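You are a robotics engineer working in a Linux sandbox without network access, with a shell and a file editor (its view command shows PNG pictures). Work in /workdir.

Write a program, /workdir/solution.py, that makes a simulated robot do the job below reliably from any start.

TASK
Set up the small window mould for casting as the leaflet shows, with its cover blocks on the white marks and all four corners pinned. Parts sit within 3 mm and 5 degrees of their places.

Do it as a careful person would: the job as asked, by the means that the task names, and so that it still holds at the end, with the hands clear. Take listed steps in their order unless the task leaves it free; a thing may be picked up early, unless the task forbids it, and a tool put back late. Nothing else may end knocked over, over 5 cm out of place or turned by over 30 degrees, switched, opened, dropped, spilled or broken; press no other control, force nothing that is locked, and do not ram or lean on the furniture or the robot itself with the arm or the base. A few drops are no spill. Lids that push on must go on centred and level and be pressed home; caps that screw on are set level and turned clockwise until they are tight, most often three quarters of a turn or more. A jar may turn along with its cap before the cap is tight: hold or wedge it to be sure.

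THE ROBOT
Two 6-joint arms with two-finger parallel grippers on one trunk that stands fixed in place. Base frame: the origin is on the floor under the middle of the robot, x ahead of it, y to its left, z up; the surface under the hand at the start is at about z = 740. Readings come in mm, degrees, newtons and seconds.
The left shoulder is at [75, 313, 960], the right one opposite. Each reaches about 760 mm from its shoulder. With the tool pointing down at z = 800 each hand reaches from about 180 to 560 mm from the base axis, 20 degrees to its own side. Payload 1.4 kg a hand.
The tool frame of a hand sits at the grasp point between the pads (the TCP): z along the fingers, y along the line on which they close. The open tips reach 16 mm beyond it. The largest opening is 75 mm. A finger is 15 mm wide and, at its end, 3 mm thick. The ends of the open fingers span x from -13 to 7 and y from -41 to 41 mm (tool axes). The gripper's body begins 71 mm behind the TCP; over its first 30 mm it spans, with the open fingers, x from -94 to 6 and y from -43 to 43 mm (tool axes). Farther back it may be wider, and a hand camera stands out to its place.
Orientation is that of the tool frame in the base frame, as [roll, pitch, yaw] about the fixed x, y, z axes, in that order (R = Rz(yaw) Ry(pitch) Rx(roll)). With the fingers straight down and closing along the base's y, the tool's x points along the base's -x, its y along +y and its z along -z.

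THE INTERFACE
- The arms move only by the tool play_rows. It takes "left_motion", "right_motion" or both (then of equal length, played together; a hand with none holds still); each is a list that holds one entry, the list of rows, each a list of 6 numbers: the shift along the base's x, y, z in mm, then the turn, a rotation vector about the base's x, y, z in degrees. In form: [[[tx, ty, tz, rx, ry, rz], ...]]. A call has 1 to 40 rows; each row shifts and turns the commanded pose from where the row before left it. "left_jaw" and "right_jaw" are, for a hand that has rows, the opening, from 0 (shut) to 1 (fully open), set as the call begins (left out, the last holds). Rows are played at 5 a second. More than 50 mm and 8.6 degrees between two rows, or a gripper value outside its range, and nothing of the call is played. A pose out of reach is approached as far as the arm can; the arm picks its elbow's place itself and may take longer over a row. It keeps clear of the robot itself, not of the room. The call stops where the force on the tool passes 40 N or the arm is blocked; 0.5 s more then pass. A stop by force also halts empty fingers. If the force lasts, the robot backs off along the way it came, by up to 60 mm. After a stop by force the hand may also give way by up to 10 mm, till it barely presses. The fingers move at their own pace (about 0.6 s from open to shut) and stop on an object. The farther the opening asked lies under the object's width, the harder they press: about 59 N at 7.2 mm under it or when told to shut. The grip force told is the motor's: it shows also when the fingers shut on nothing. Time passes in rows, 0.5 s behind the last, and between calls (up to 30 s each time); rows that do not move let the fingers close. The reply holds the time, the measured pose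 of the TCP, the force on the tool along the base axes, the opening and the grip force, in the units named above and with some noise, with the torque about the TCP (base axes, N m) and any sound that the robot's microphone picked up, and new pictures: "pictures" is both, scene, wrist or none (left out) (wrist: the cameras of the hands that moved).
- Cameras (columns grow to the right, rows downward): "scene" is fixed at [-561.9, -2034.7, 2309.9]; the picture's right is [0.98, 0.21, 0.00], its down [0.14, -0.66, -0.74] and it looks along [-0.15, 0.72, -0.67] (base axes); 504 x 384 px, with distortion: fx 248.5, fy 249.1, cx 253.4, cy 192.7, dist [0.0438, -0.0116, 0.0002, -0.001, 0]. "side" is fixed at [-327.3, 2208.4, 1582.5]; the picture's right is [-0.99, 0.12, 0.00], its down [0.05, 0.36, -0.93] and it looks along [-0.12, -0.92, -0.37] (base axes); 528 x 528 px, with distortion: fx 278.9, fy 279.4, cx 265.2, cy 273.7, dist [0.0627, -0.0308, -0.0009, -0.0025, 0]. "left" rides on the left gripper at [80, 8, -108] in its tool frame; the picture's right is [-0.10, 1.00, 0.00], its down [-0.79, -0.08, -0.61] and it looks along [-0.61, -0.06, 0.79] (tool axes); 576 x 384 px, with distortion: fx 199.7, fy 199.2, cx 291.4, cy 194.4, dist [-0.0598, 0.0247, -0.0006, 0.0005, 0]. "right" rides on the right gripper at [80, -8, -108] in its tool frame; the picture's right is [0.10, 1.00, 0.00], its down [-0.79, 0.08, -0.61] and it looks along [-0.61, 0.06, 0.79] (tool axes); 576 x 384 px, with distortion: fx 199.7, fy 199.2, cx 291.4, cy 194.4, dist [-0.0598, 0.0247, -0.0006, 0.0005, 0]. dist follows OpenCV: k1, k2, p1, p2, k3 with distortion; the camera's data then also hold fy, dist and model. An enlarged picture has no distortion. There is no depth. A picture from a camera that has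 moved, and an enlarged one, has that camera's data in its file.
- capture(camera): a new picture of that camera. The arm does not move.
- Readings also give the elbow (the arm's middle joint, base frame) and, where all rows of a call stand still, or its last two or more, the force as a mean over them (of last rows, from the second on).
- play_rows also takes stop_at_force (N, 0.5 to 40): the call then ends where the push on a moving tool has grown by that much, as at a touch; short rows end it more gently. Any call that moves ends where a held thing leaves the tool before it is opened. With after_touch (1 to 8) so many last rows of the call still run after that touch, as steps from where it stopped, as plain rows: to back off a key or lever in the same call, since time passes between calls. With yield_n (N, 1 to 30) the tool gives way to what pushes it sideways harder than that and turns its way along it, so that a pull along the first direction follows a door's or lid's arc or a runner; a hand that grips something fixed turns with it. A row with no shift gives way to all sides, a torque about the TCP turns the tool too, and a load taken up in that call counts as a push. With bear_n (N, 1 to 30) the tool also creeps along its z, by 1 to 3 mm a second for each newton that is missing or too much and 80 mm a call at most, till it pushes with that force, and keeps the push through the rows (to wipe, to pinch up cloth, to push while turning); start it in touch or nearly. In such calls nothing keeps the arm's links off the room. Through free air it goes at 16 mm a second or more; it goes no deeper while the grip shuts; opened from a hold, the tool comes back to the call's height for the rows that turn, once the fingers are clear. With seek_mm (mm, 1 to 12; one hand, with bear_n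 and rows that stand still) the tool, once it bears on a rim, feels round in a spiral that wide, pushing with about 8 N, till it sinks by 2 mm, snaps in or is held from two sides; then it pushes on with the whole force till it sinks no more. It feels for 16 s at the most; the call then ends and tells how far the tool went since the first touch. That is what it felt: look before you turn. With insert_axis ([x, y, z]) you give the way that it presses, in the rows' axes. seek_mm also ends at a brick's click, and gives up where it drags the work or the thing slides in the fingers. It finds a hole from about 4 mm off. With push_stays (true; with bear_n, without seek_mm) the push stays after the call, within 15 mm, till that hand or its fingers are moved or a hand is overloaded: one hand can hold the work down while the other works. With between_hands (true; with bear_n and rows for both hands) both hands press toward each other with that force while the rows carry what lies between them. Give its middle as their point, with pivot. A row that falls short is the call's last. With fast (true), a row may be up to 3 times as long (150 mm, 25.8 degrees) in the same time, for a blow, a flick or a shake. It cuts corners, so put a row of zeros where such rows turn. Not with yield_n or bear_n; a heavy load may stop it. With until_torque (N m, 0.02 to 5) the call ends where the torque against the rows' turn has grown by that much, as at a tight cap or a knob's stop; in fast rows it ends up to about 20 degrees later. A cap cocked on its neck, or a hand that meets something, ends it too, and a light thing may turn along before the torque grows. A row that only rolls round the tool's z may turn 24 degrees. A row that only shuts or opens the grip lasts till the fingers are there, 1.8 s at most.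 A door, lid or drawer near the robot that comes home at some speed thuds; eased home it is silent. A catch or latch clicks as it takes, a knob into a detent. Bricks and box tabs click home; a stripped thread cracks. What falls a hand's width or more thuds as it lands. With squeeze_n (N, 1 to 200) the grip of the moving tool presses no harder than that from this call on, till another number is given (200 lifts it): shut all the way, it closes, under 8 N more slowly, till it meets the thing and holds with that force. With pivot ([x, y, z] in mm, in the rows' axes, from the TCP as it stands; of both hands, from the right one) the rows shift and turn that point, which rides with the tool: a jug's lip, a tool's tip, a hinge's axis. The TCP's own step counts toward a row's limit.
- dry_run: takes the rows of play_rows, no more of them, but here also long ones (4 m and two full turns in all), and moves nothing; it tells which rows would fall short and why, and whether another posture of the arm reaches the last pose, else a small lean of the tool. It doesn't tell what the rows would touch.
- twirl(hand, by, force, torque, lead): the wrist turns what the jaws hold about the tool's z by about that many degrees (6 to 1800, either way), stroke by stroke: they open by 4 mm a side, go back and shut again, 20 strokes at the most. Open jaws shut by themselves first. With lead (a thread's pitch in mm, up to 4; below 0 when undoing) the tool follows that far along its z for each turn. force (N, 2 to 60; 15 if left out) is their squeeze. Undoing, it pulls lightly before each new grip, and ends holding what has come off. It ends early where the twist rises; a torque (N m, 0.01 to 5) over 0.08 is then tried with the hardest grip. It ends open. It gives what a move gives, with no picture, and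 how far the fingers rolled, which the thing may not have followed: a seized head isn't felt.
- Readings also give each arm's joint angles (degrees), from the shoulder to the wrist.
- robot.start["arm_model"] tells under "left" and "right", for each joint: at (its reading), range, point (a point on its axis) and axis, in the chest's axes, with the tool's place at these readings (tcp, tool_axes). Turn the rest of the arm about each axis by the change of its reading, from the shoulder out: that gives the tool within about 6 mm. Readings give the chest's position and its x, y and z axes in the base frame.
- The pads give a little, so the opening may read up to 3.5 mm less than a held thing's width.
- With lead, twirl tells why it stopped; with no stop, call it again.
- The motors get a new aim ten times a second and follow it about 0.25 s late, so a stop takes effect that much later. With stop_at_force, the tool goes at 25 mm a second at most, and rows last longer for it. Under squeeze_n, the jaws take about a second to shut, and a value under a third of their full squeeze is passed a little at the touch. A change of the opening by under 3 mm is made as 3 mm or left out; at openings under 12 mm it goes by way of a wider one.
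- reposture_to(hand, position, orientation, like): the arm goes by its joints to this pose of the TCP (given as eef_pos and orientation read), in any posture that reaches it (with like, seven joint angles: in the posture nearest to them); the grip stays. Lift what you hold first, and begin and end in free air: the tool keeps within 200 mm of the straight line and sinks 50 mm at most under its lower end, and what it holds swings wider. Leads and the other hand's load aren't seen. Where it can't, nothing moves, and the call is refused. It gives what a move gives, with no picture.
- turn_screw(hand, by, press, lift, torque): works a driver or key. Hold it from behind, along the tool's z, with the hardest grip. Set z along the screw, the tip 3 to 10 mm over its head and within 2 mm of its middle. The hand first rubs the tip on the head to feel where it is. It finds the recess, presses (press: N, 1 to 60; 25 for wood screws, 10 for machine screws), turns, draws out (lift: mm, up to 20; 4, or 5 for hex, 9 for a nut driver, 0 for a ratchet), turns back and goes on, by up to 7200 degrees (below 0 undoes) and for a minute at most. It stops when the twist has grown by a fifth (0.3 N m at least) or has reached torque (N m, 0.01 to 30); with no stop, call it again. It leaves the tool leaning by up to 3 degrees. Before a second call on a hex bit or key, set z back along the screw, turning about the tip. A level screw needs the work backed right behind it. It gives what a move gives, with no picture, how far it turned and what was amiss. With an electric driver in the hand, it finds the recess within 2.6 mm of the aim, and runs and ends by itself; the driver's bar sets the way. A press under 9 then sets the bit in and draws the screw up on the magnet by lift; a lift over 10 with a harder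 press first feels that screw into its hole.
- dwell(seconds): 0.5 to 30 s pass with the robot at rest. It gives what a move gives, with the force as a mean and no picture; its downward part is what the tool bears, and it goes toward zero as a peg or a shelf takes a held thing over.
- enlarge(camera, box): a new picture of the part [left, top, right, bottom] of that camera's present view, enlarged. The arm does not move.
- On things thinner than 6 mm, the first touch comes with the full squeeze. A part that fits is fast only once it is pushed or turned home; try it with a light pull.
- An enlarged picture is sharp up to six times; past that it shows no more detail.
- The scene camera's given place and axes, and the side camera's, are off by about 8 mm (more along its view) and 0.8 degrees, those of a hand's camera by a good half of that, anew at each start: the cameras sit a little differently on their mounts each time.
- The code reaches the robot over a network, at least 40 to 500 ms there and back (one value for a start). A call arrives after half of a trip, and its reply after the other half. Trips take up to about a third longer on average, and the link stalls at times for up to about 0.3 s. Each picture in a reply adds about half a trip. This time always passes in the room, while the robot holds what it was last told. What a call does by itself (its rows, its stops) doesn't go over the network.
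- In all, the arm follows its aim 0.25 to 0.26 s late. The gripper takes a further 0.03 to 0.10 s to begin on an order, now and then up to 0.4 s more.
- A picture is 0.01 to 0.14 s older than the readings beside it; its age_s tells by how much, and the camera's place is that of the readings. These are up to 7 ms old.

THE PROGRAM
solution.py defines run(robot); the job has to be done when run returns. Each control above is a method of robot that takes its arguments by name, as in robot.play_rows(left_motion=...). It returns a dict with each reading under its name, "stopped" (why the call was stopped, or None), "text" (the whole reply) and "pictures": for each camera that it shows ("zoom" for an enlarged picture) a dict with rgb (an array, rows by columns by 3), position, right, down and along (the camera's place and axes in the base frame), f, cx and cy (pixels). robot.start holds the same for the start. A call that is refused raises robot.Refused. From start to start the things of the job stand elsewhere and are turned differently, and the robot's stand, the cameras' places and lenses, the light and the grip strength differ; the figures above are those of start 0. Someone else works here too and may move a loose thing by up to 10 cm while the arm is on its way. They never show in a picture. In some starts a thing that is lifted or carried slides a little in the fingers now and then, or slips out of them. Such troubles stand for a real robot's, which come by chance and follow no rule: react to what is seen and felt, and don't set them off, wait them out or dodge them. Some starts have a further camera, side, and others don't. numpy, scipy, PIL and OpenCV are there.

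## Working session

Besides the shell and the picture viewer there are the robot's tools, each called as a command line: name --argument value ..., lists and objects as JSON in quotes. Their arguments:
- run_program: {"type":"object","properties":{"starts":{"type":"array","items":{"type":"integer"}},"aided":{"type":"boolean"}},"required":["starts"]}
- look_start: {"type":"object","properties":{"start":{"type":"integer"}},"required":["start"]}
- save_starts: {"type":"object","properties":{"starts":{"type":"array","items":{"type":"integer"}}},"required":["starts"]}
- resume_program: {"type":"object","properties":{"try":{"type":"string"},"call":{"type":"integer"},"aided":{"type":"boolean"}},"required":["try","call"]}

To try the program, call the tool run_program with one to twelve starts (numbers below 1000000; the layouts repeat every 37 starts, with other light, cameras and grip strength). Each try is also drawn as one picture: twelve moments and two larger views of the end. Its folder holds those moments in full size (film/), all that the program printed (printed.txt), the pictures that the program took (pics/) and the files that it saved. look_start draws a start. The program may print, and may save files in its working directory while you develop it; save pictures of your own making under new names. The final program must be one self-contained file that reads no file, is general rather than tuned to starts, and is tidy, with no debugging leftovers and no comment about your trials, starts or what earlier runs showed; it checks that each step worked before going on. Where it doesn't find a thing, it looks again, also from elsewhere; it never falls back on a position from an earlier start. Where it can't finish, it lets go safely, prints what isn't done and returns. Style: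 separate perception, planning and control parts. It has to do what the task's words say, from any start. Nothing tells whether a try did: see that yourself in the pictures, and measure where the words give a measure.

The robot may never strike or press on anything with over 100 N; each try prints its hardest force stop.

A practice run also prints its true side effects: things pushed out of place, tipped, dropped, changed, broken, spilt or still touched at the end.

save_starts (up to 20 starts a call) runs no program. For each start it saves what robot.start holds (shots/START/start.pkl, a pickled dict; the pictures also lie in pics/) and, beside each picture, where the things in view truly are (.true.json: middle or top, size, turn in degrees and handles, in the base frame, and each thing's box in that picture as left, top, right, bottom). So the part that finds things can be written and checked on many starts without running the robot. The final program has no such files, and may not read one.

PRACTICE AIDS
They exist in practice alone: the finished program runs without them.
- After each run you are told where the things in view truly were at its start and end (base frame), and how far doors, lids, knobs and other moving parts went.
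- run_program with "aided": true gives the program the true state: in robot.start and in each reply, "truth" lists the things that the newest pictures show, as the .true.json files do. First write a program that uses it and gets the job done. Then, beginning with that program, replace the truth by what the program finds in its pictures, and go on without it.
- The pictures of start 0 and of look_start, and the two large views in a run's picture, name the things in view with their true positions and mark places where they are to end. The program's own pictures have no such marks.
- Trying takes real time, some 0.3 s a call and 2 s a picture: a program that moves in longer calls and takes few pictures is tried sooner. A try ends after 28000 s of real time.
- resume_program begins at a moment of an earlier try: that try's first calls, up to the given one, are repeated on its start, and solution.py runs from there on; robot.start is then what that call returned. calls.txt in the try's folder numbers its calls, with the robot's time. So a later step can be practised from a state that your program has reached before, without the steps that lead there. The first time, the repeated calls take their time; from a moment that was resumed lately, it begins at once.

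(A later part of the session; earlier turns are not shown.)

```bash
cd /workdir && cat src/a_geometry.py src/b_shape.py src/c_parts.py
```

```text
"""Sets up the small window mould: cover blocks, rods, grille bars, core frame, walls, pins.

Parts: geometry and part models, perception, the arm's model, control, planning, the job.
Units are mm and degrees; poses are 4x4 matrices.
"""
import collections
import functools
import itertools

import cv2
import numpy as np
from scipy import ndimage
from scipy.linalg import block_diag
from scipy.sparse.csgraph import dijkstra
from scipy.spatial import ConvexHull
from scipy.spatial.transform import Rotation

inv = np.linalg.inv
norm = np.linalg.norm
IDENTITY = np.eye(4)


# ============================================================================ geometry

def rot(axis, deg):
    c, s = np.cos(np.radians(deg)), np.sin(np.radians(deg))
    if axis == 'x':
        return np.array([[1, 0, 0], [0, c, -s], [0, s, c]])
    if axis == 'y':
        return np.array([[c, 0, s], [0, 1, 0], [-s, 0, c]])
    return np.array([[c, -s, 0], [s, c, 0], [0, 0, 1]])


def frame(R=None, p=(0, 0, 0)):
    T = IDENTITY.copy()
    if R is not None:
        T[:3, :3] = R
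    T[:3, 3] = p
    return T


def shift(x=0.0, y=0.0, z=0.0):
    return frame(p=(x, y, z))


def flat(x, y, z, yaw=0.0):
    return frame(rot('z', yaw), (x, y, z))


def rotvec(R):
    return np.degrees(Rotation.from_matrix(R).as_rotvec())


def twist(v):
    """The pose of a shift and a rotation vector."""
    return frame(cv2.Rodrigues(np.radians(np.asarray(v[3:6], float)))[0], v[:3])


def untwist(T):
    return np.concatenate([T[..., :3, 3], rotvec(T[..., :3, :3])], -1)


def step(A, B):
    """Shift and turn, along and about the base axes, that lead from pose A to pose B."""
    return np.r_[B[:3, 3] - A[:3, 3], rotvec(B[:3, :3] @ A[:3, :3].T)]


def stepped(A, v):
    return frame(twist(v)[:3, :3] @ A[:3, :3], A[:3, 3] + v[:3])


def way(start, *ends, pace=2.5):
    """Poses that lead from start through the ends in straight steps of `pace` mm at most."""
    poses = []
    for end in ends:
        v = step(start, end)
        count = int(max(norm(v[:3]), 4 * norm(v[3:])) / pace) + 1
        poses += [stepped(start, v * (i + 1) / count) for i in range(count)]
        start = end
    return np.array(poses)


def carry(T, points):
    return np.asarray(points, float) @ T[:3, :3].T + T[:3, 3]


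def yaw_of(T):
    return np.degrees(np.arctan2(T[1, 0], T[0, 0]))


def lean_of(T):
    return np.degrees(np.arccos(np.clip(T[2, 2], -1, 1)))


def wrap(deg, period=360.0):
    return (deg + period / 2) % period - period / 2


def unit(v):
    return v / np.maximum(norm(v, axis=-1, keepdims=True), 1e-9)


# ============================================================================ part models

def box(x0, x1, y0, y1, z0, z1):
    return np.array(list(itertools.product((x0, x1), (y0, y1), (z0, z1))), float)


def ring(x, y, z, radius, sides=24):
    a = np.arange(sides) * 2 * np.pi / sides
    return np.c_[x + radius * np.cos(a), y + radius * np.sin(a), np.full(sides, float(z))]


def lathe(x, y, profile):
    """An upright round body from (z, radius) pairs."""
    return np.vstack([ring(x, y, z, radius) for z, radius in profile])


def prism(profile, x0, x1):
    """A (y, z) profile drawn out along x."""
    return np.array([(x, y, z) for x in (x0, x1) for y, z in profile], float)


def ball_round(points):
    middle = (points.min(0) + points.max(0)) / 2
    return middle, norm(points - middle, axis=1).max()


class Shape:
    """A rigid thing: convex solids, outlines drawn on them and upright bores, with points along all edges.

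    A bore is (index of its solid, x, y, lower z, upper z, radius). swell is by about how many mm the real
    thing may look fatter or thinner. Of an endless shape only the edges along x are used.
    """

    def __init__(self, solids, outlines=(), bores=(), spacing=1.0, swell=0.1, endless=False):
        self.bores, self.swell, self.endless = bores, swell, endless
        outlines = list(outlines) + [ring(x, y, z, radius) for _, x, y, *ends, radius in bores for z in ends]
        self.corners = np.vstack(list(solids) + list(outlines))
        self.solids, self.planes = list(solids), []
        self.middles, self.radii = (np.array(column) for column in zip(*map(ball_round, solids)))
        self.middle, self.radius = ball_round(self.corners)
        edges, first = [], 0
        for corners in solids:
            edges += self._add_solid(corners, first)
            first += len(corners)
        for line in outlines:
            for i in range(len(line)):
                edges.append((first + i, first + (i + 1) % len(line), np.zeros(3), np.zeros(3), False))
            first += len(line)
        self._sample(edges, spacing)

    def _add_solid(self, corners, first):
        hull = ConvexHull(corners)
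        self.planes.append(hull.equations[np.unique(hull.equations.round(4), axis=0, return_index=True)[1]])
        edges = []
        for f, (triangle, neighbours) in enumerate(zip(hull.simplices, hull.neighbors)):
            for k, g in enumerate(neighbours):
                n1, n2 = hull.equations[f, :3], hull.equations[g, :3]
                if f < g and n1 @ n2 < 0.9995:
                    i, j = np.delete(triangle, k)
                    edges.append((first + i, first + j, n1, n2, n1 @ n2 > 0.93))
        return edges

    def _sample(self, edges, spacing):
        rows = []
        for i, j, n1, n2, smooth in edges:
            length = norm(self.corners[j] - self.corners[i])
            count = max(1, int(round(length / spacing)))
            rows += [(i, j, (k + 0.5) / count, length / count, smooth, *n1, *n2) for k in range(count)]
        rows = np.array(rows, float)
        a, b = self.corners[rows[:, 0].astype(int)], self.corners[rows[:, 1].astype(int)]
        points, tangents = a + rows[:, 2:3] * (b - a), unit(b - a)
        drawn = norm(rows[:, 5:8], axis=1) < 0.5
        keep = drawn | self._is_crease(points, tangents, rows[:, 5:8], rows[:, 4] > 0)
        if self.endless:
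            keep &= np.abs(tangents[:, 0]) > 0.99
        self.points, self.tangents, self.drawn = points[keep], tangents[keep], drawn[keep]
        self.length, self.smooth = rows[keep, 3], rows[keep, 4] > 0
        self.face1, self.face2 = rows[keep, 5:8], rows[keep, 8:11]
        self.outward = self.swell * unit(self.face1 + self.face2)
        self.lot = np.arange(keep.sum()) * 0.6180339887 % 1
        size = np.ptp(self.corners, axis=0)
        self.lengthwise = (np.abs(self.tangents[:, 0]) > 0.99) & (size[0] > 4 * size[1:].max())

    def _is_crease(self, points, tangents, normals, smooth):
        """False where an edge of one solid lies buried, or flush with the face of another."""
        across = np.cross(tangents, normals)
        filled = sum(self.contains(points + 0.15 * (np.cos(a) * normals + np.sin(a) * across)).astype(int)
                     for a in (np.arange(24) + 0.5) * np.pi / 12)
        return np.where(smooth, filled <= 12, (filled != 12) & (filled < 23))

    def contains(self, points, margin=0.0):
        return self.distance(points) < margin

    def distance(self, points):
        """About how far the points lie outside."""
        return np.min([(points @ planes[:, :3].T + planes[:, 3]).max(1) for planes in self.planes], axis=0)

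    def hides(self, eye, points, margin=-0.05):
        """Which points this shape, grown by the margin, hides from the eye (all in its frame)."""
        rays, to_middles = points - eye, self.middles - eye
        squares, dots = (rays ** 2).sum(1), rays @ to_middles.T
        along = np.minimum(np.maximum(dots / squares[:, None], 0), 1)
        passes = (to_middles ** 2).sum(1) + along * (along * squares[:, None] - 2 * dots) < (self.radii + 2 * max(margin, 0)) ** 2
        hidden = np.zeros(len(points), bool)
        for solid in np.flatnonzero(passes.any(0)):
            planes, near = self.planes[solid], passes[:, solid] & ~hidden
            for _, x, y, *ends, bore in (b for b in self.bores if b[0] == solid):
                cuts = [eye[:2] + rays[:, :2] * (z - eye[2]) / np.minimum(rays[:, 2:], -1e-6) for z in ends]
                near &= np.maximum(*(norm(cut - (x, y), axis=1) for cut in cuts)) > bore - margin
            slope = planes[:, :3] @ rays[near].T + 1e-9
            cut = (margin - planes[:, :3] @ eye - planes[:, 3])[:, None] / slope
            enter, leave = np.where(slope < 0, cut, 0).max(0), np.where(slope > 0, cut, 1).min(0)
            hidden[near] = np.maximum(enter, 0) < np.minimum(leave, 1 - 0.3 / np.sqrt(squares[near]))
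        return hidden


def mirrored(solids, axes='xy'):
    flips = itertools.product(*[(1, -1) if axis in axes else (1,) for axis in 'xyz'])
    return [solid * flip for flip in flips for solid in solids]


def turns(axis, count):
    return [frame(rot(axis, 360 * i / count)) for i in range(count)]


Grasp = collections.namedtuple('Grasp', 'tool width askew cost')
Grasp.__doc__ = """The tool's pose in a thing's frame and the thing's width there. Jaws that are askew may turn the thing."""
JAW_PLAY = 9.0


def pinches(point, across, down, width, depths, cost=0.0, leans=np.arange(-54, 55, 6), skews=(0,), length=0.0):
    """Grasps that close along `across` on a point, which lies `depth` from the TCP towards the fingertips.

    A shallower hold costs more, and so does one that is askew on a face of this length.
    """
    upright = np.c_[np.cross(across, down), across, down]
    return [Grasp(frame(upright @ rot('z', skew) @ rot('y', lean), point) @ shift(0.5, 0, -depth),
                  round(rot('z', -abs(skew))[0] @ (width, length, 0)), skew != 0, cost + depth / 10 + abs(skew) / 15)
            for lean, depth, skew in itertools.product(leans, depths, skews)]


class Kind:
    """What is known beforehand about one kind of thing.

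    rests are its poses on a level surface at z = 0, the usual one first, and stored is its pose in its holder.
    goals are its places in the mould; from `entry` above them it first meets the mould, and `press` N seat it.
    colour is (hue, hue's half width, least and most saturation) against the bench's wood, see Shot.tint.
    """

    def __init__(self, name, shape, hull=None, kg=0.0, centre=(0, 0, 0), symmetries=(np.eye(4),), rests=(np.eye(4),),
                 stored=(), grasps=(), goals=(), entry=0.0, press=0.0, squeeze=200, colour=None, painted=None):
        self.name, self.shape, self.kg, self.centre, self.colour = name, shape, kg, np.array(centre, float), colour
        self.boxes = np.array([(solid.min(0), solid.max(0)) for solid in hull or shape.solids])
        self.symmetries, self.rests, self.stored = np.array(symmetries), list(rests), list(stored)
        self.painted = painted or shape
        self.middle = (self.painted.corners.min(0) + self.painted.corners.max(0)) / 2
        self.grasps, self.goals, self.entry, self.press, self.squeeze = list(grasps), list(goals), entry, press, squeeze
        self.radius = norm(shape.corners - self.centre, axis=1).max()
        self.small = self.radius < 50
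        self.axes = np.eye(3) if len(symmetries) < 24 else np.eye(3)[[np.ptp(shape.corners, axis=0).argmax()]]
        self.outline = shape.points[np.unique((shape.points / max(self.radius / 12, 4)).round(), axis=0, return_index=True)[1]]


class Thing:
    """A thing in the room; `goal` is the place in the mould that it has been put in for good."""

    def __init__(self, kind, pose):
        self.kind, self.pose, self.goal = kind, pose, None

    @property
    def centre(self):
        return carry(self.pose, self.kind.centre)

    @property
    def features(self):
        """Groups of points that tell best where the thing is: all of a small one, else its two ends."""
        points = self.kind.outline
        ends = [points] if self.kind.small else [points[side * points[:, 0] > points[:, 0].max() - 32] for side in (1, -1)]
        return [carry(self.pose, group) for group in ends]

    def misfit(self, pose):
        """By how many mm and degrees the thing is off a pose."""
        kind = self.kind
        cosines = ((kind.axes @ (pose @ kind.symmetries)[:, :3, :3].transpose(0, 2, 1)) * (kind.axes @ self.pose[:3, :3].T)).sum(2)
        off = carry(inv(pose), self.centre) - kind.centre
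        return norm(off * (1, 0.5, 0.5) if kind.shape.endless else off), np.degrees(np.arccos(min(cosines.min(1).max(), 1)))


def mould_kind():
    """The pallet with its core. Its frame, on the plate's top with x away from the robot, is the world frame."""
    plate, ends = box(-149.8, 149.8, -184.8, 184.8, -4.6, 0), mirrored([box(-72.5, 72.5, 107.1, 110, 0, 31.9)], 'y')
    notches = (-66, -22, 22, 66)
    lefts = [[(-110, 19.3), (-110, 31.9)]] + [[(y + 6.5, 19.3), (y + 6.5, 28.9), (y + 8.5, 31.9)] for y in notches]
    rights = [[(y - 6.5, 19.3), (y - 6.5, 28.9), (y - 8.5, 31.9)] for y in notches] + [[(110, 19.3), (110, 31.9)]]
    sides = [box(69.5, 72.5, -110, 110, 0, 19.3)] + [prism(a + b, 69.5, 72.5) for a, b in zip(lefts, rights)]
    post = np.vstack([box(59, 69, 96.5, 106.5, 0, 36), box(59, 65, 96.5, 102.5, 44, 44)[::2]])
    studs = mirrored([post, lathe(127.5, 110, [(0, 3.5), (11, 3.5), (16, 1.4)])])
    marks = [(x, y, 0.1) + np.array([(1, 1, 0), (1, -1, 0), (-1, -1, 0), (-1, 1, 0)]) * (16.1, 13.1, 0) for x, y in MARKS]
    return Kind('mould', Shape([plate] + ends + mirrored(sides, 'x') + studs, marks, spacing=1.5),
                hull=[plate] + ends + mirrored([box(69.5, 72.5, -110, 110, 0, 31.9)], 'x') + studs)


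def round_bar(length, radius):
    return Shape([lathe(0, 0, [(-length / 2, radius), (length / 2, radius)])[:, [2, 0, 1]]], swell=0.3, endless=True)


X, Y, Z = np.eye(3)
TABLE = -5.0
MARKS = np.array([(92.5, 100), (92.5, -100), (-92.5, -100), (-92.5, 100)])
MOULD = mould_kind()
FAR_LEANS = (24, 34, 40, 45, 50)

BLOCK = Kind(
    'cover block', Shape(mirrored([prism([(14, 0), (0, 0), (13, 17), (7, 17), (0, 8.9)], -10, 10)], 'y')),
    hull=[box(-10, 10, -14, 14, 0, 17)], kg=0.02, centre=(0, 0, 8), symmetries=turns('z', 2),
    grasps=[grasp for z in (8, 11) for y, across, width in ((0, X, 20), (8, X, 20), (-8, X, 20), (0, Y, 27))
            for grasp in pinches((0, y, z), across, -Z, width, (11.5, 13.5), abs(y) / 10)]
    + [grasp for across, width, length in ((X, 20, 28), (Y, 27, 20))
       for grasp in pinches((0, 0, 11), across, -Z, width, (12.5,), 1, FAR_LEANS, (-24, -12, 12, 24), length)],
    goals=[flat(x, y, 0, 90) for x, y in MARKS], squeeze=20, colour=(139, 28, 0.035, 0.2))
ROD = Kind(
    'ribbed rod', round_bar(270, 2.8), kg=0.06, symmetries=[a @ b for a in turns('z', 2) for b in turns('x', 24)],
    rests=[shift(z=3)], stored=[shift(z=19)], grasps=pinches((0, 0, 0), Y, -Z, 6, (9, 12, 14)),
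    goals=[flat(x, 0, 13.5, 90) for x in (92.5, -92.5)], entry=6.5, colour=(-25, 16, 0.08, 0.5))
BAR = Kind(
    'grille bar', round_bar(200, 6), kg=0.178, symmetries=ROD.symmetries,
    rests=[shift(z=6)], stored=[shift(z=22)], grasps=pinches((0, 0, 0), Y, -Z, 12, (8, 12)),
    goals=[flat(0, y, 25.4) for y in (66, 22, -22, -66)], entry=12.5, colour=(130, 22, 0.055, 0.3))
FRAME = Kind(
    'core frame', Shape(mirrored([box(-110, 110, 69.5, 72.5, 0, 18)], 'y') + mirrored([box(107, 110, -72.5, 72.5, 0, 18)], 'x')
                        + [box(-7.5, 7.5, -72.5, 72.5, 2.5, 18)]),
    kg=0.43, centre=(0, 0, 10.5), symmetries=turns('z', 2),
    grasps=[grasp for y in (0, 22, -22, 44, -44) for grasp in pinches((0, y, 14.5), X, -Z, 15, (5, 9, 12), abs(y) / 20)],
    goals=[flat(0, 0, 31.9, 90)], entry=12.5, press=2, colour=(-86, 15, 0.11, 9))
LONG_WALL = Kind(
    'long wall', Shape([box(-176, 176, 0, 3, 0, 50), box(-176, 176, 0, 25, 0, 3)] + mirrored([box(151.3, 176, 0, 27, 47, 50)], 'x'),
                       bores=[(1, 110, 15, 0, 3, 4.4), (1, -110, 15, 0, 3, 4.4), (2, 164, 15, 47, 50, 4.7), (3, -164, 15, 47, 50, 4.7)]),
    kg=0.6, centre=(0, 5.7, 19),
    grasps=[grasp for across in (Y, -Y) for grasp in pinches((0, 1.5, 41), across, -Z, 3, (2, 8, 12))],
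    goals=[flat(112.5, 0, 0, -90), flat(-112.5, 0, 0, 90)], entry=16, press=2, colour=(125, 15, 0.16, 9))
SHORT_WALL = Kind(
    'short wall', Shape([box(-139.5, 139.5, 0, 26, 50, 53), box(-112, 112, 0, 3, 0, 50), box(-111, 111, 0, 26, 0, 3)],
                        bores=[(0, 127.5, 14, 50, 53, 4.6), (0, -127.5, 14, 50, 53, 4.6)]),
    kg=0.5, centre=(0, 7.8, 28),
    grasps=[grasp for across in (Y, -Y) for grasp in pinches((0, 13, 51.5), across, -Z, 26, (2, 6, 10))],
    goals=[flat(0, 150, 0, 0), flat(0, -150, 0, 180)], entry=50, press=2, colour=(-161, 18, 0.08, 9))
PIN_HEAD = lathe(0, 0, [(29.5, 8.85), (45.7, 8.85)])
PIN = Kind(
    'corner pin', Shape([PIN_HEAD, lathe(0, 0, [(0, 1.45), (8, 4), (29.5, 4)])], swell=0.3),
    kg=0.03, centre=(0, 0, 33), symmetries=turns('z', 24), rests=[frame(rot('y', 90), (-33, 0, 9))], stored=[shift(z=4.5)],
    grasps=pinches((0, 0, 39.5), Y, -Z, 18, (12, 14.7), leans=np.outer((1, -1), (8, 24, 36, 40, 44, 48, 52, 56, 62, 70, 80, 90, 100, 110, 118, 124, 130, 135, 140)).ravel())
    + [grasp for across in (Y, -Y)
       for grasp in pinches((0, 0, 38), across, X, 18, (14,), 1, (0, 12) + FAR_LEANS, (-32, -16, 16, 32), 16.5)],
    goals=[flat(x, y, 23.5) for x in (127.5, -127.5) for y in (164, -164)], entry=29.5, press=7, squeeze=40,
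    colour=(0, 11, 0.16, 9), painted=Shape([PIN_HEAD]))
STEPS = (BLOCK, ROD, BAR, FRAME, LONG_WALL, SHORT_WALL, PIN)

RACK = Kind('bar rest', Shape(mirrored([box(62, 78, -110, 110, 0, 16)], 'x')),
            hull=mirrored([box(62, 78, -110, 110, 0, 23)], 'x') + [box(-62, 62, -84, 84, 0, 6)],
            centre=(0, 0, 8), symmetries=turns('z', 2), colour=(-56, 15, 0.06, 0.45))
PIN_BLOCK = Kind('pin block', Shape([box(-42, 42, -42, 42, 0, 34)]), centre=(0, 0, 17), symmetries=turns('z', 4),
                 colour=(-60, 18, 0.06, 0.5))
TRUNK = Kind('trunk', Shape([box(-160, 160, -435, 435, 797, 858)], spacing=3),
             hull=[box(-160, 160, -435, 435, 797, 858), box(-70, 20, -50, 50, 858, 1500)]
             + mirrored([box(22, 98, 262, 338, 858, 915), box(10, 110, 250, 350, 915, 1000)], 'y'))
BENCH_BACK = Kind('back of the bench', Shape([box(388, 700, -175, 700, TABLE, 270), box(335, 700, -620, -280, TABLE, 46)], spacing=50))
```

```bash
cd /workdir && cat src/d_arm.py src/e_edges.py
```

```text
# ============================================================================ the arm's model

LINKS = (((60, -300, 960), 2), ((20, 0, 0), 1), ((0, 0, 264), 1), ((-60, 0, 245), 1), ((0, 0, 74), 0), ((0, 0, 0), 1))
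FLANGE = frame(rot('x', -90), (44, 166.3, 0))
LIMITS = np.array([(-145, 170), (-85, 115), (25, 172), (-86, 86), (4, 176), (-116, 116)], float)
LINK_MASSES = ((1, 1.47, (0, 0, 132)), (2, 1.0, (-55, 0, 122)), (3, 0.47, (-20, 0, 55)), (4, 0.4, (0, 0, 0)),
               (5, 0.9, (4, 76, 0)))
MIRROR = np.outer([1, -1, 1, 1], [1, -1, 1, 1])
SIDES = ('left', 'right')
PARKED = np.array([-55, 5, 105, 70, 90, 0.0])


def link_frames(q):
    """The frames of the right arm's six links for joint angles q (any leading dimensions)."""
    cos, sin = np.cos(np.radians(q)), np.sin(np.radians(q))
    T, frames = np.eye(4), []
    for j, (place, axis) in enumerate(LINKS):
        A = np.empty(q.shape[:-1] + (4, 4))
        A[...] = frame(p=place)
        a, b = (axis + 1) % 3, (axis + 2) % 3
        A[..., a, a], A[..., b, b], A[..., b, a], A[..., a, b] = cos[..., j], cos[..., j], sin[..., j], -sin[..., j]
        T = T @ A
        frames.append(T)
    return frames


def sided(side, T):
    """The left arm is the mirror image of the right one."""
    return T * MIRROR if side == 'left' else T


def forward(side, q):
    return sided(side, link_frames(q)[-1] @ FLANGE)


def backward(side, T):
    """Joint angles, elbow up, for tool poses; NaN where the arm is too short."""
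    T = sided(side, T)
    wrist = T[..., :3, 3] - 44 * T[..., :3, 0] - 166.3 * T[..., :3, 2] - LINKS[0][0]
    q1 = np.arctan2(wrist[..., 1], wrist[..., 0])
    (xx, xy, xz), (zx, zy, zz) = ((np.cos(q1) * v[..., 0] + np.sin(q1) * v[..., 1],
                                   np.cos(q1) * v[..., 1] - np.sin(q1) * v[..., 0], v[..., 2])
                                  for v in (T[..., 0], T[..., 2]))
    q5 = np.arccos(np.clip(zy, -1, 1))
    pitch = np.arctan2(zx, zz) % (2 * np.pi)
    q6 = np.arctan2(np.sin(q5) * xy - np.cos(q5) * (np.sin(pitch) * xx + np.cos(pitch) * xz),
                    np.cos(pitch) * xx - np.sin(pitch) * xz)
    out = np.hypot(wrist[..., 0], wrist[..., 1]) - 20 - 74 * np.sin(pitch)
    up = wrist[..., 2] - 74 * np.cos(pitch)
    upper, fore = 264, np.hypot(60, 245)
    bend = (out ** 2 + up ** 2 - upper ** 2 - fore ** 2) / (2 * upper * fore)
    bend = np.where(np.abs(bend) < 1, np.arccos(np.clip(bend, -1, 1)), np.nan)
    q2 = np.arctan2(out, up) - np.arctan2(fore * np.sin(bend), upper + fore * np.cos(bend))
    q3 = bend + np.arctan2(60, 245)
    return np.degrees(np.stack([q1, q2, q3, pitch - q2 - q3, q5, q6], -1))


def slack(q):
    """How many degrees the joints are from their nearest limit; very negative if out of reach."""
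    return np.nan_to_num(np.minimum(q - LIMITS[:, 0], LIMITS[:, 1] - q), nan=-99).min(-1)


def gravity_torques(q, masses):
    """N m on each joint from masses given as (link, kg, place on that link)."""
    frames = link_frames(q)
    torques, moment, carried = np.zeros(q.shape), 0.0, 0.0
    for j in range(5, 0, -1):
        for _, mass, place in (entry for entry in masses if entry[0] == j):
            moment, carried = moment + mass * (frames[j][..., :2, :3] @ place + frames[j][..., :2, 3]), carried + mass
        arm, axis = moment - carried * frames[j][..., :2, 3], frames[j][..., :2, LINKS[j][1]]
        torques[..., j] = 0.00981 * (axis[..., 1] * arm[..., 0] - axis[..., 0] * arm[..., 1])
    return torques


class ArmModel:
    """Where an arm's tool and camera truly are in the mould's frame, learnt from pictures of the mould.

    The unknowns: the shoulder's place, each joint's zero, flex under torque and gain, the camera's seat.
    """

    MEAN = np.r_[0, 0, -2.5, 0, -0.85, 0, 0, 0.8, 0, 0, 0, 0, 0, 0.03, 0.03, 0.38, 0.5, 0.3, -0.1, 0.1, 0, 0, -0.1, 0, np.zeros(6)]
    SPREAD = np.r_[30, 30, 5, 0.4, 0.5, 5, 0.3, 0.6, 1.0, 2.8, 2.2, 4.5, 0.01, 0.06, 0.1, 0.3, 0.5, 0.5,
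                   0.15, 0.35, 0.25, 0.35, 0.3, 0.12, 3.5, 3.5, 5.5, 0.35, 0.4, 0.45]
    PLAY = np.array([0.08, 0.05, 0.05, 0.1, 0.15, 0.15])
    MID_ANGLES, MID_TORQUES = np.array([0, 40, 80, 50, 90, 0]), np.array([0, 9, 6, 0.3, 0, 0])

    def __init__(self, side, camera_seat):
        self.side, self.nominal_seat = side, camera_seat
        self.shoulder = sided(side, frame(p=LINKS[0][0]))
        self.robot_place = np.eye(4)
        self.x, self.cov = self.MEAN.copy(), np.diag(self.SPREAD ** 2)
        self.sightings = []

    def _stand(self, place):
        return self.robot_place @ self.shoulder @ twist(place) @ inv(self.shoulder)

    def _strains(self, q, load):
        """What each joint's zero, flex and gain are multiplied by."""
        torques = gravity_torques(q, LINK_MASSES) + load - self.MID_TORQUES
        return np.stack([np.ones(q.shape), torques, (q - self.MID_ANGLES) / 50], -2)

    def _bend(self, q, load):
        return (self._strains(q, load) * self.x[6:24].reshape(3, 6)).sum(-2)

    @property
    def stand(self):
        """The robot's base frame in the mould's frame."""
        return self._stand(self.x[:6])

    @property
    def seat(self):
        """The camera's pose in the tool's frame."""
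        return self.nominal_seat @ twist(self.x[24:])

    def anchor(self):
        """A point in the middle of the workspace, where the readings err the least: as read, and in the world."""
        read = sided(self.side, frame(np.diag([-1.0, 1, -1]), (440, -300, 880)))
        return read[:3, 3], self.tool(backward(self.side, read))[:3, 3]

    def tool(self, q, load=0.0):
        return self.stand @ forward(self.side, q + self._bend(q, load))

    def camera(self, q, load=0.0):
        return self.tool(q, load) @ self.seat

    def joints(self, T, load=0.0):
        """The joint readings at which the tool truly has pose T."""
        true = backward(self.side, inv(self.stand) @ T)
        return true - self._bend(true - self._bend(true, load), load)

    def _slopes(self, q, load):
        """How the camera moves, as a twist in its own frame, with each of the unknowns."""
        steps, stand, seat = 0.01 * np.eye(6), self.stand, self.seat
        bent = (q + self._bend(q, load))[..., None, :]
        arm = forward(self.side, bent)
        moves = inv(stand @ arm @ seat) @ np.concatenate([
            np.array([self._stand(self.x[:6] + d) for d in steps]) @ arm @ seat,
            stand @ forward(self.side, bent + steps) @ seat,
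            stand @ arm @ np.array([self.nominal_seat @ twist(self.x[24:] + d) for d in steps])], -3)
        J = untwist(moves.reshape(-1, 4, 4)).reshape(q.shape[:-1] + (18, 6)).swapaxes(-1, -2) / 0.01
        by_joints = J[..., None, 6:12] * self._strains(q, load)[..., None, :, :]
        return np.concatenate([J[..., :6], by_joints.reshape(q.shape[:-1] + (6, 18)), J[..., 12:]], -1)

    def _play(self, slopes):
        J = slopes[:, 6:12] * self.PLAY
        return J @ J.T + np.diag([0.2, 0.2, 0.2, 0.04, 0.04, 0.04]) ** 2

    def camera_spread(self, q):
        """Covariance of the camera's pose, as a twist in its own frame."""
        J = self._slopes(q, 0.0)
        return J @ self.cov @ J.T + self._play(J)

    def learn(self, q, load, camera, cov):
        """Takes in a camera pose that was measured against the mould."""
        root = inv(np.linalg.cholesky(cov + self._play(self._slopes(q, load))))
        self.sightings.append((q, load + np.zeros(6), camera, root))
        self.refit()

    def refit(self):
        qs, loads, cameras, roots = (np.array(column) for column in zip(*self.sightings))
        for _ in range(4 if len(qs) < 6 else 2):
            miss = (roots @ untwist(inv(self.camera(qs, loads)) @ cameras)[..., None])[..., 0]
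            weight = np.ones(len(qs)) if len(qs) < 6 else 1 / np.sqrt(1 + np.minimum((miss ** 2).sum(1), 400) / 20)
            J = (weight[:, None, None] * (roots @ self._slopes(qs, loads))).reshape(-1, len(self.x))
            self.cov = inv(J.T @ J + np.diag(self.SPREAD ** -2))
            pull = (self.MEAN - self.x) / self.SPREAD ** 2
            self.x = self.x + self.cov @ (J.T @ (weight[:, None] * miss).ravel() + pull)


# ============================================================================ perception: pictures and edges

def camera_pose(picture):
    U, _, V = np.linalg.svd(np.c_[picture['right'], picture['down'], picture['along']])
    return frame(U @ V, picture['position'])


class View:
    """One picture with its lens. Poses of things are given in the camera's frame."""

    def __init__(self, picture):
        self.stated = camera_pose(picture)
        self.rgb = np.ascontiguousarray(picture['rgb'])
        self.image = self.rgb.astype(np.float32)
        self.height, self.width = self.rgb.shape[:2]
        self.focal = np.array([picture['f'], picture.get('fy') or picture['f']], float)
        self.centre = np.array([picture['cx'], picture['cy']], float)
        dist = picture.get('dist')
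        self.dist = np.zeros(5) if dist is None else np.asarray(dist, float)

    def project(self, points):
        z = np.maximum(points[..., 2], 1e-3)
        x, y = (np.minimum(np.maximum(points[..., k] / z, -3), 3) for k in (0, 1))
        k1, k2, p1, p2, k3 = self.dist
        r2 = x * x + y * y
        s = 1 + r2 * (k1 + r2 * (k2 + r2 * k3))
        u = x * s + 2 * p1 * x * y + p2 * (r2 + 2 * x * x)
        v = y * s + p1 * (r2 + 2 * y * y) + 2 * p2 * x * y
        return np.stack([u, v], -1) * self.focal + self.centre

    def rays(self, pixels):
        raw = (np.asarray(pixels, float).reshape(-1, 1, 2) - self.centre) / self.focal
        xy = cv2.undistortPointsIter(raw, np.eye(3), self.dist, None, None, (3, 30, 1e-8))[:, 0]
        return unit(np.c_[xy, np.ones(len(xy))])

    def shows(self, points, border=3):
        u = self.project(points)
        return ((points[..., 2] > 15) & (u[..., 0] > border) & (u[..., 0] < self.width - 1 - border)
                & (u[..., 1] > border) & (u[..., 1] < self.height - 1 - border))

    def colours(self, pixels):
        pixels = np.asarray(pixels, np.float32)
        grid = pixels.reshape(-1, pixels.shape[-2], 2) if pixels.ndim > 2 else pixels[None]
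        found = cv2.remap(self.image, grid[..., 0], grid[..., 1], cv2.INTER_LINEAR, borderMode=cv2.BORDER_REPLICATE)
        return found.reshape(pixels.shape[:-1] + (3,))


def may_hide(middle, radius, other_middle, other_radius):
    """Whether one ball may hide part of another from the origin."""
    near, far = np.sqrt(middle @ middle), np.sqrt(other_middle @ other_middle)
    if near < radius or far < other_radius:
        return near - radius < far + other_radius
    apart = np.arccos(min(middle @ other_middle / near / far, 1))
    return near - radius < far + other_radius and apart < np.arcsin(radius / near) + np.arcsin(other_radius / far)


class Sight:
    """A shape as one view should show it.

    pose(x) is the shape's pose in the camera's frame for the unknowns x, the last of which is its swell;
    blockers are (shape, pose in the camera's frame, margin) of whatever may hide it.
    """

    def __init__(self, view, shape, pose, blockers=(), gap=3.0):
        self.view, self.shape, self.pose, self.gap = view, shape, pose, gap
        middle = carry(pose(np.zeros(7)), shape.middle)
        self.blockers = [(other, inv(place), margin) for other, place, margin in blockers
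                         if may_hide(carry(place, other.middle), other.radius, middle, shape.radius + 25)]

    def choose(self, x):
        """Picks the edge points that are in sight, a few pixels apart."""
        shape, view, T = self.shape, self.view, self.pose(x)
        eye = inv(T)[:3, 3]
        to_eye = eye - shape.points
        front1, front2 = (to_eye * shape.face1).sum(1) > 0, (to_eye * shape.face2).sum(1) > 0
        index = np.flatnonzero(shape.drawn | np.where(shape.smooth, front1 != front2, front1 | front2))
        points = carry(T, shape.points[index])
        along = view.project(points + 0.1 * shape.tangents[index] @ T[:3, :3].T) - view.project(points)
        keep = view.shows(points) & (shape.lot[index] < 10 * norm(along, axis=1) * shape.length[index] / self.gap)
        keep[keep] = ~shape.hides(eye, shape.points[index[keep]])
        for other, back, margin in self.blockers:
            if keep.any():
                keep[keep] = ~other.hides(back[:3, 3], carry(back, points[keep]), margin)
        self.index, self.along = index[keep], unit(along[keep])
        self.normal = self.along[:, ::-1] * (1, -1)
        return len(self.index)

    def slopes(self, x, steps):
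        """Puts the chosen points where the unknowns x have them. Returns the pixels that each step moves them across their edges."""
        points, outward = self.shape.points[self.index], self.shape.outward[self.index]
        pixels = self.view.project(np.array([carry(self.pose(y), points + y[-1] * outward) for y in (x, *(x + 0.01 * steps))]))
        self.pixels = pixels[0]
        return ((pixels[1:] - self.pixels) * self.normal).sum(2).T / 0.01

    def scan(self, reach):
        """Sharp edges within reach pixels to either side of each point: strength and exact offset."""
        s = np.arange(-reach - 3, reach + 4, dtype=float)
        line = self.pixels[:, None] + s[None, :, None] * self.normal[:, None]
        profile = sum(self.view.colours(line + k * self.along[:, None]) for k in (-2, -1, 0, 1, 2)) / 5
        slope = norm(profile[:, 2:] - profile[:, :-2], axis=2) / 2
        left, middle, right = slope[:, 1:-3], slope[:, 2:-2], slope[:, 3:-1]
        sharp = middle - 0.7 * np.minimum(slope[:, :-4], slope[:, 4:]) - 0.8
        inside = ((line[:, 3:-3] > 1) & (line[:, 3:-3] < (self.view.width - 2, self.view.height - 2))).all(2)
        peak = (middle > left) & (middle >= right) & (sharp > 0) & inside
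        strength = np.where(peak, sharp ** 2 / (sharp ** 2 + 9), 0)
        exact = s[3:-3] + 0.5 * (left - right) / np.minimum(left - 2 * middle + right, -1e-6)
        return strength, np.where(peak, exact, 1e3)


class Fit:
    """The unknowns that lay the shapes' edges on the pictures' edges, under a Gaussian prior.

    support is the share of the edge points that were found. score tells rival poses apart; in it
    the edges along a slender thing count little, since they fit wherever it lies along them.
    """

    EDGE_NOISE = 0.9
    INDEPENDENT_POINTS = 150

    def __init__(self, sights, cov, search=True):
        self.root = block_diag(np.linalg.cholesky(cov), 1.0)
        self.sights, self.count, self.support, self.score = sights, 0, 0.0, 0.0
        self.z, self.data = np.zeros(7), np.zeros((7, 7))
        if search and self._linearise():
            self._search()
        if self._linearise():
            self._refine(1.6)
            self._linearise(choose=False)
            self._refine(0.8)
        self.x = (self.root @ self.z)[:6]
        self.cov = (self.root @ inv(self.data + np.eye(7)) @ self.root.T)[:6, :6]
        self.information = inv(self.cov) - inv(cov)

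    def _linearise(self, choose=True):
        x = self.root @ self.z
        if choose:
            self.seen = [sight for sight in self.sights if sight.choose(x)]
        if self.seen:
            self.jacobian = np.vstack([sight.slopes(x, self.root.T) for sight in self.seen])
        return bool(self.seen)

    def _scan(self, reach):
        found = [sight.scan(reach) for sight in self.seen]
        return np.vstack([f[0] for f in found]), np.vstack([f[1] for f in found])

    def _search(self):
        """Annealed random search over the prior, on the edge profiles."""
        spread = np.percentile(norm(self.jacobian, axis=1), 85)
        reach = int(np.clip(3 * spread + 2, 4, 40))
        strength = self._scan(reach)[0]
        rng = np.random.default_rng(0)
        rows = rng.permutation(len(strength))[:300]
        strength, J = strength[rows], self.jacobian[rows].astype(np.float32)
        starts = np.arange(len(J), dtype=np.int32) * (2 * reach + 3)
        metric = J.T @ J / len(J)
        best, radius = np.zeros((1, 7)), 3 * spread + 1
        blur = max(spread / 3, 0.9)
        while True:
            taps = np.arange(-int(3 * blur), int(3 * blur) + 1)
            near = ndimage.grey_dilation(np.log(strength + 1e-3), structure=-0.5 * (taps[None] / blur) ** 2)
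            table = np.pad(np.exp(near), ((0, 0), (1, 1))).astype(np.float32)
            scatter = np.linalg.cholesky(inv(np.eye(7) + metric / radius ** 2))
            trials = best[rng.integers(len(best), size=1500)] + rng.normal(size=(1500, 7)) @ scatter.T
            trials = np.vstack([best, trials])
            column = np.clip(trials.astype(np.float32) @ J.T + (reach + 1.5), 0, 2 * reach + 2).astype(np.int32)
            score = table.take(column + starts).mean(1) - 0.002 * (trials ** 2).sum(1)
            best = trials[np.argsort(-score)[:40]]
            if radius < 0.5:
                break
            radius, blur = min(radius / 2, blur), max(blur / 1.7, 0.9)
        self.z = best[0]

    def _refine(self, width):
        strength, exact = self._scan(4)
        J, rows, moved = self.jacobian, np.arange(len(exact)), np.zeros(7)
        roughness = J[:, -1] ** 2
        for share in (1.5, 1.2, 1, 1, 1, 1):
            miss = exact - (J @ moved)[:, None]
            weight = strength * np.exp(-0.5 * miss ** 2 / ((share * width) ** 2 + roughness[:, None] / 2))
            pick = weight.argmax(1)
            weight, miss = weight[rows, pick], np.clip(miss[rows, pick], -9, 9)
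            trust = weight / (self.EDGE_NOISE ** 2 + roughness) / max(weight.sum() / self.INDEPENDENT_POINTS, 1)
            self.data = J.T @ (J * trust[:, None])
            moved = moved + np.linalg.solve(self.data + np.eye(7), J.T @ (trust * miss) - self.z - moved)
        self.z = self.z + moved
        lengthwise = np.concatenate([sight.shape.lengthwise[sight.index] for sight in self.seen])
        self.count, self.support = len(weight), np.mean(weight > 0.3)
        self.score = np.where(lengthwise, 0.1 * np.minimum(weight - 0.3, 0), np.minimum(weight, 0.7) - 0.25).sum()
```

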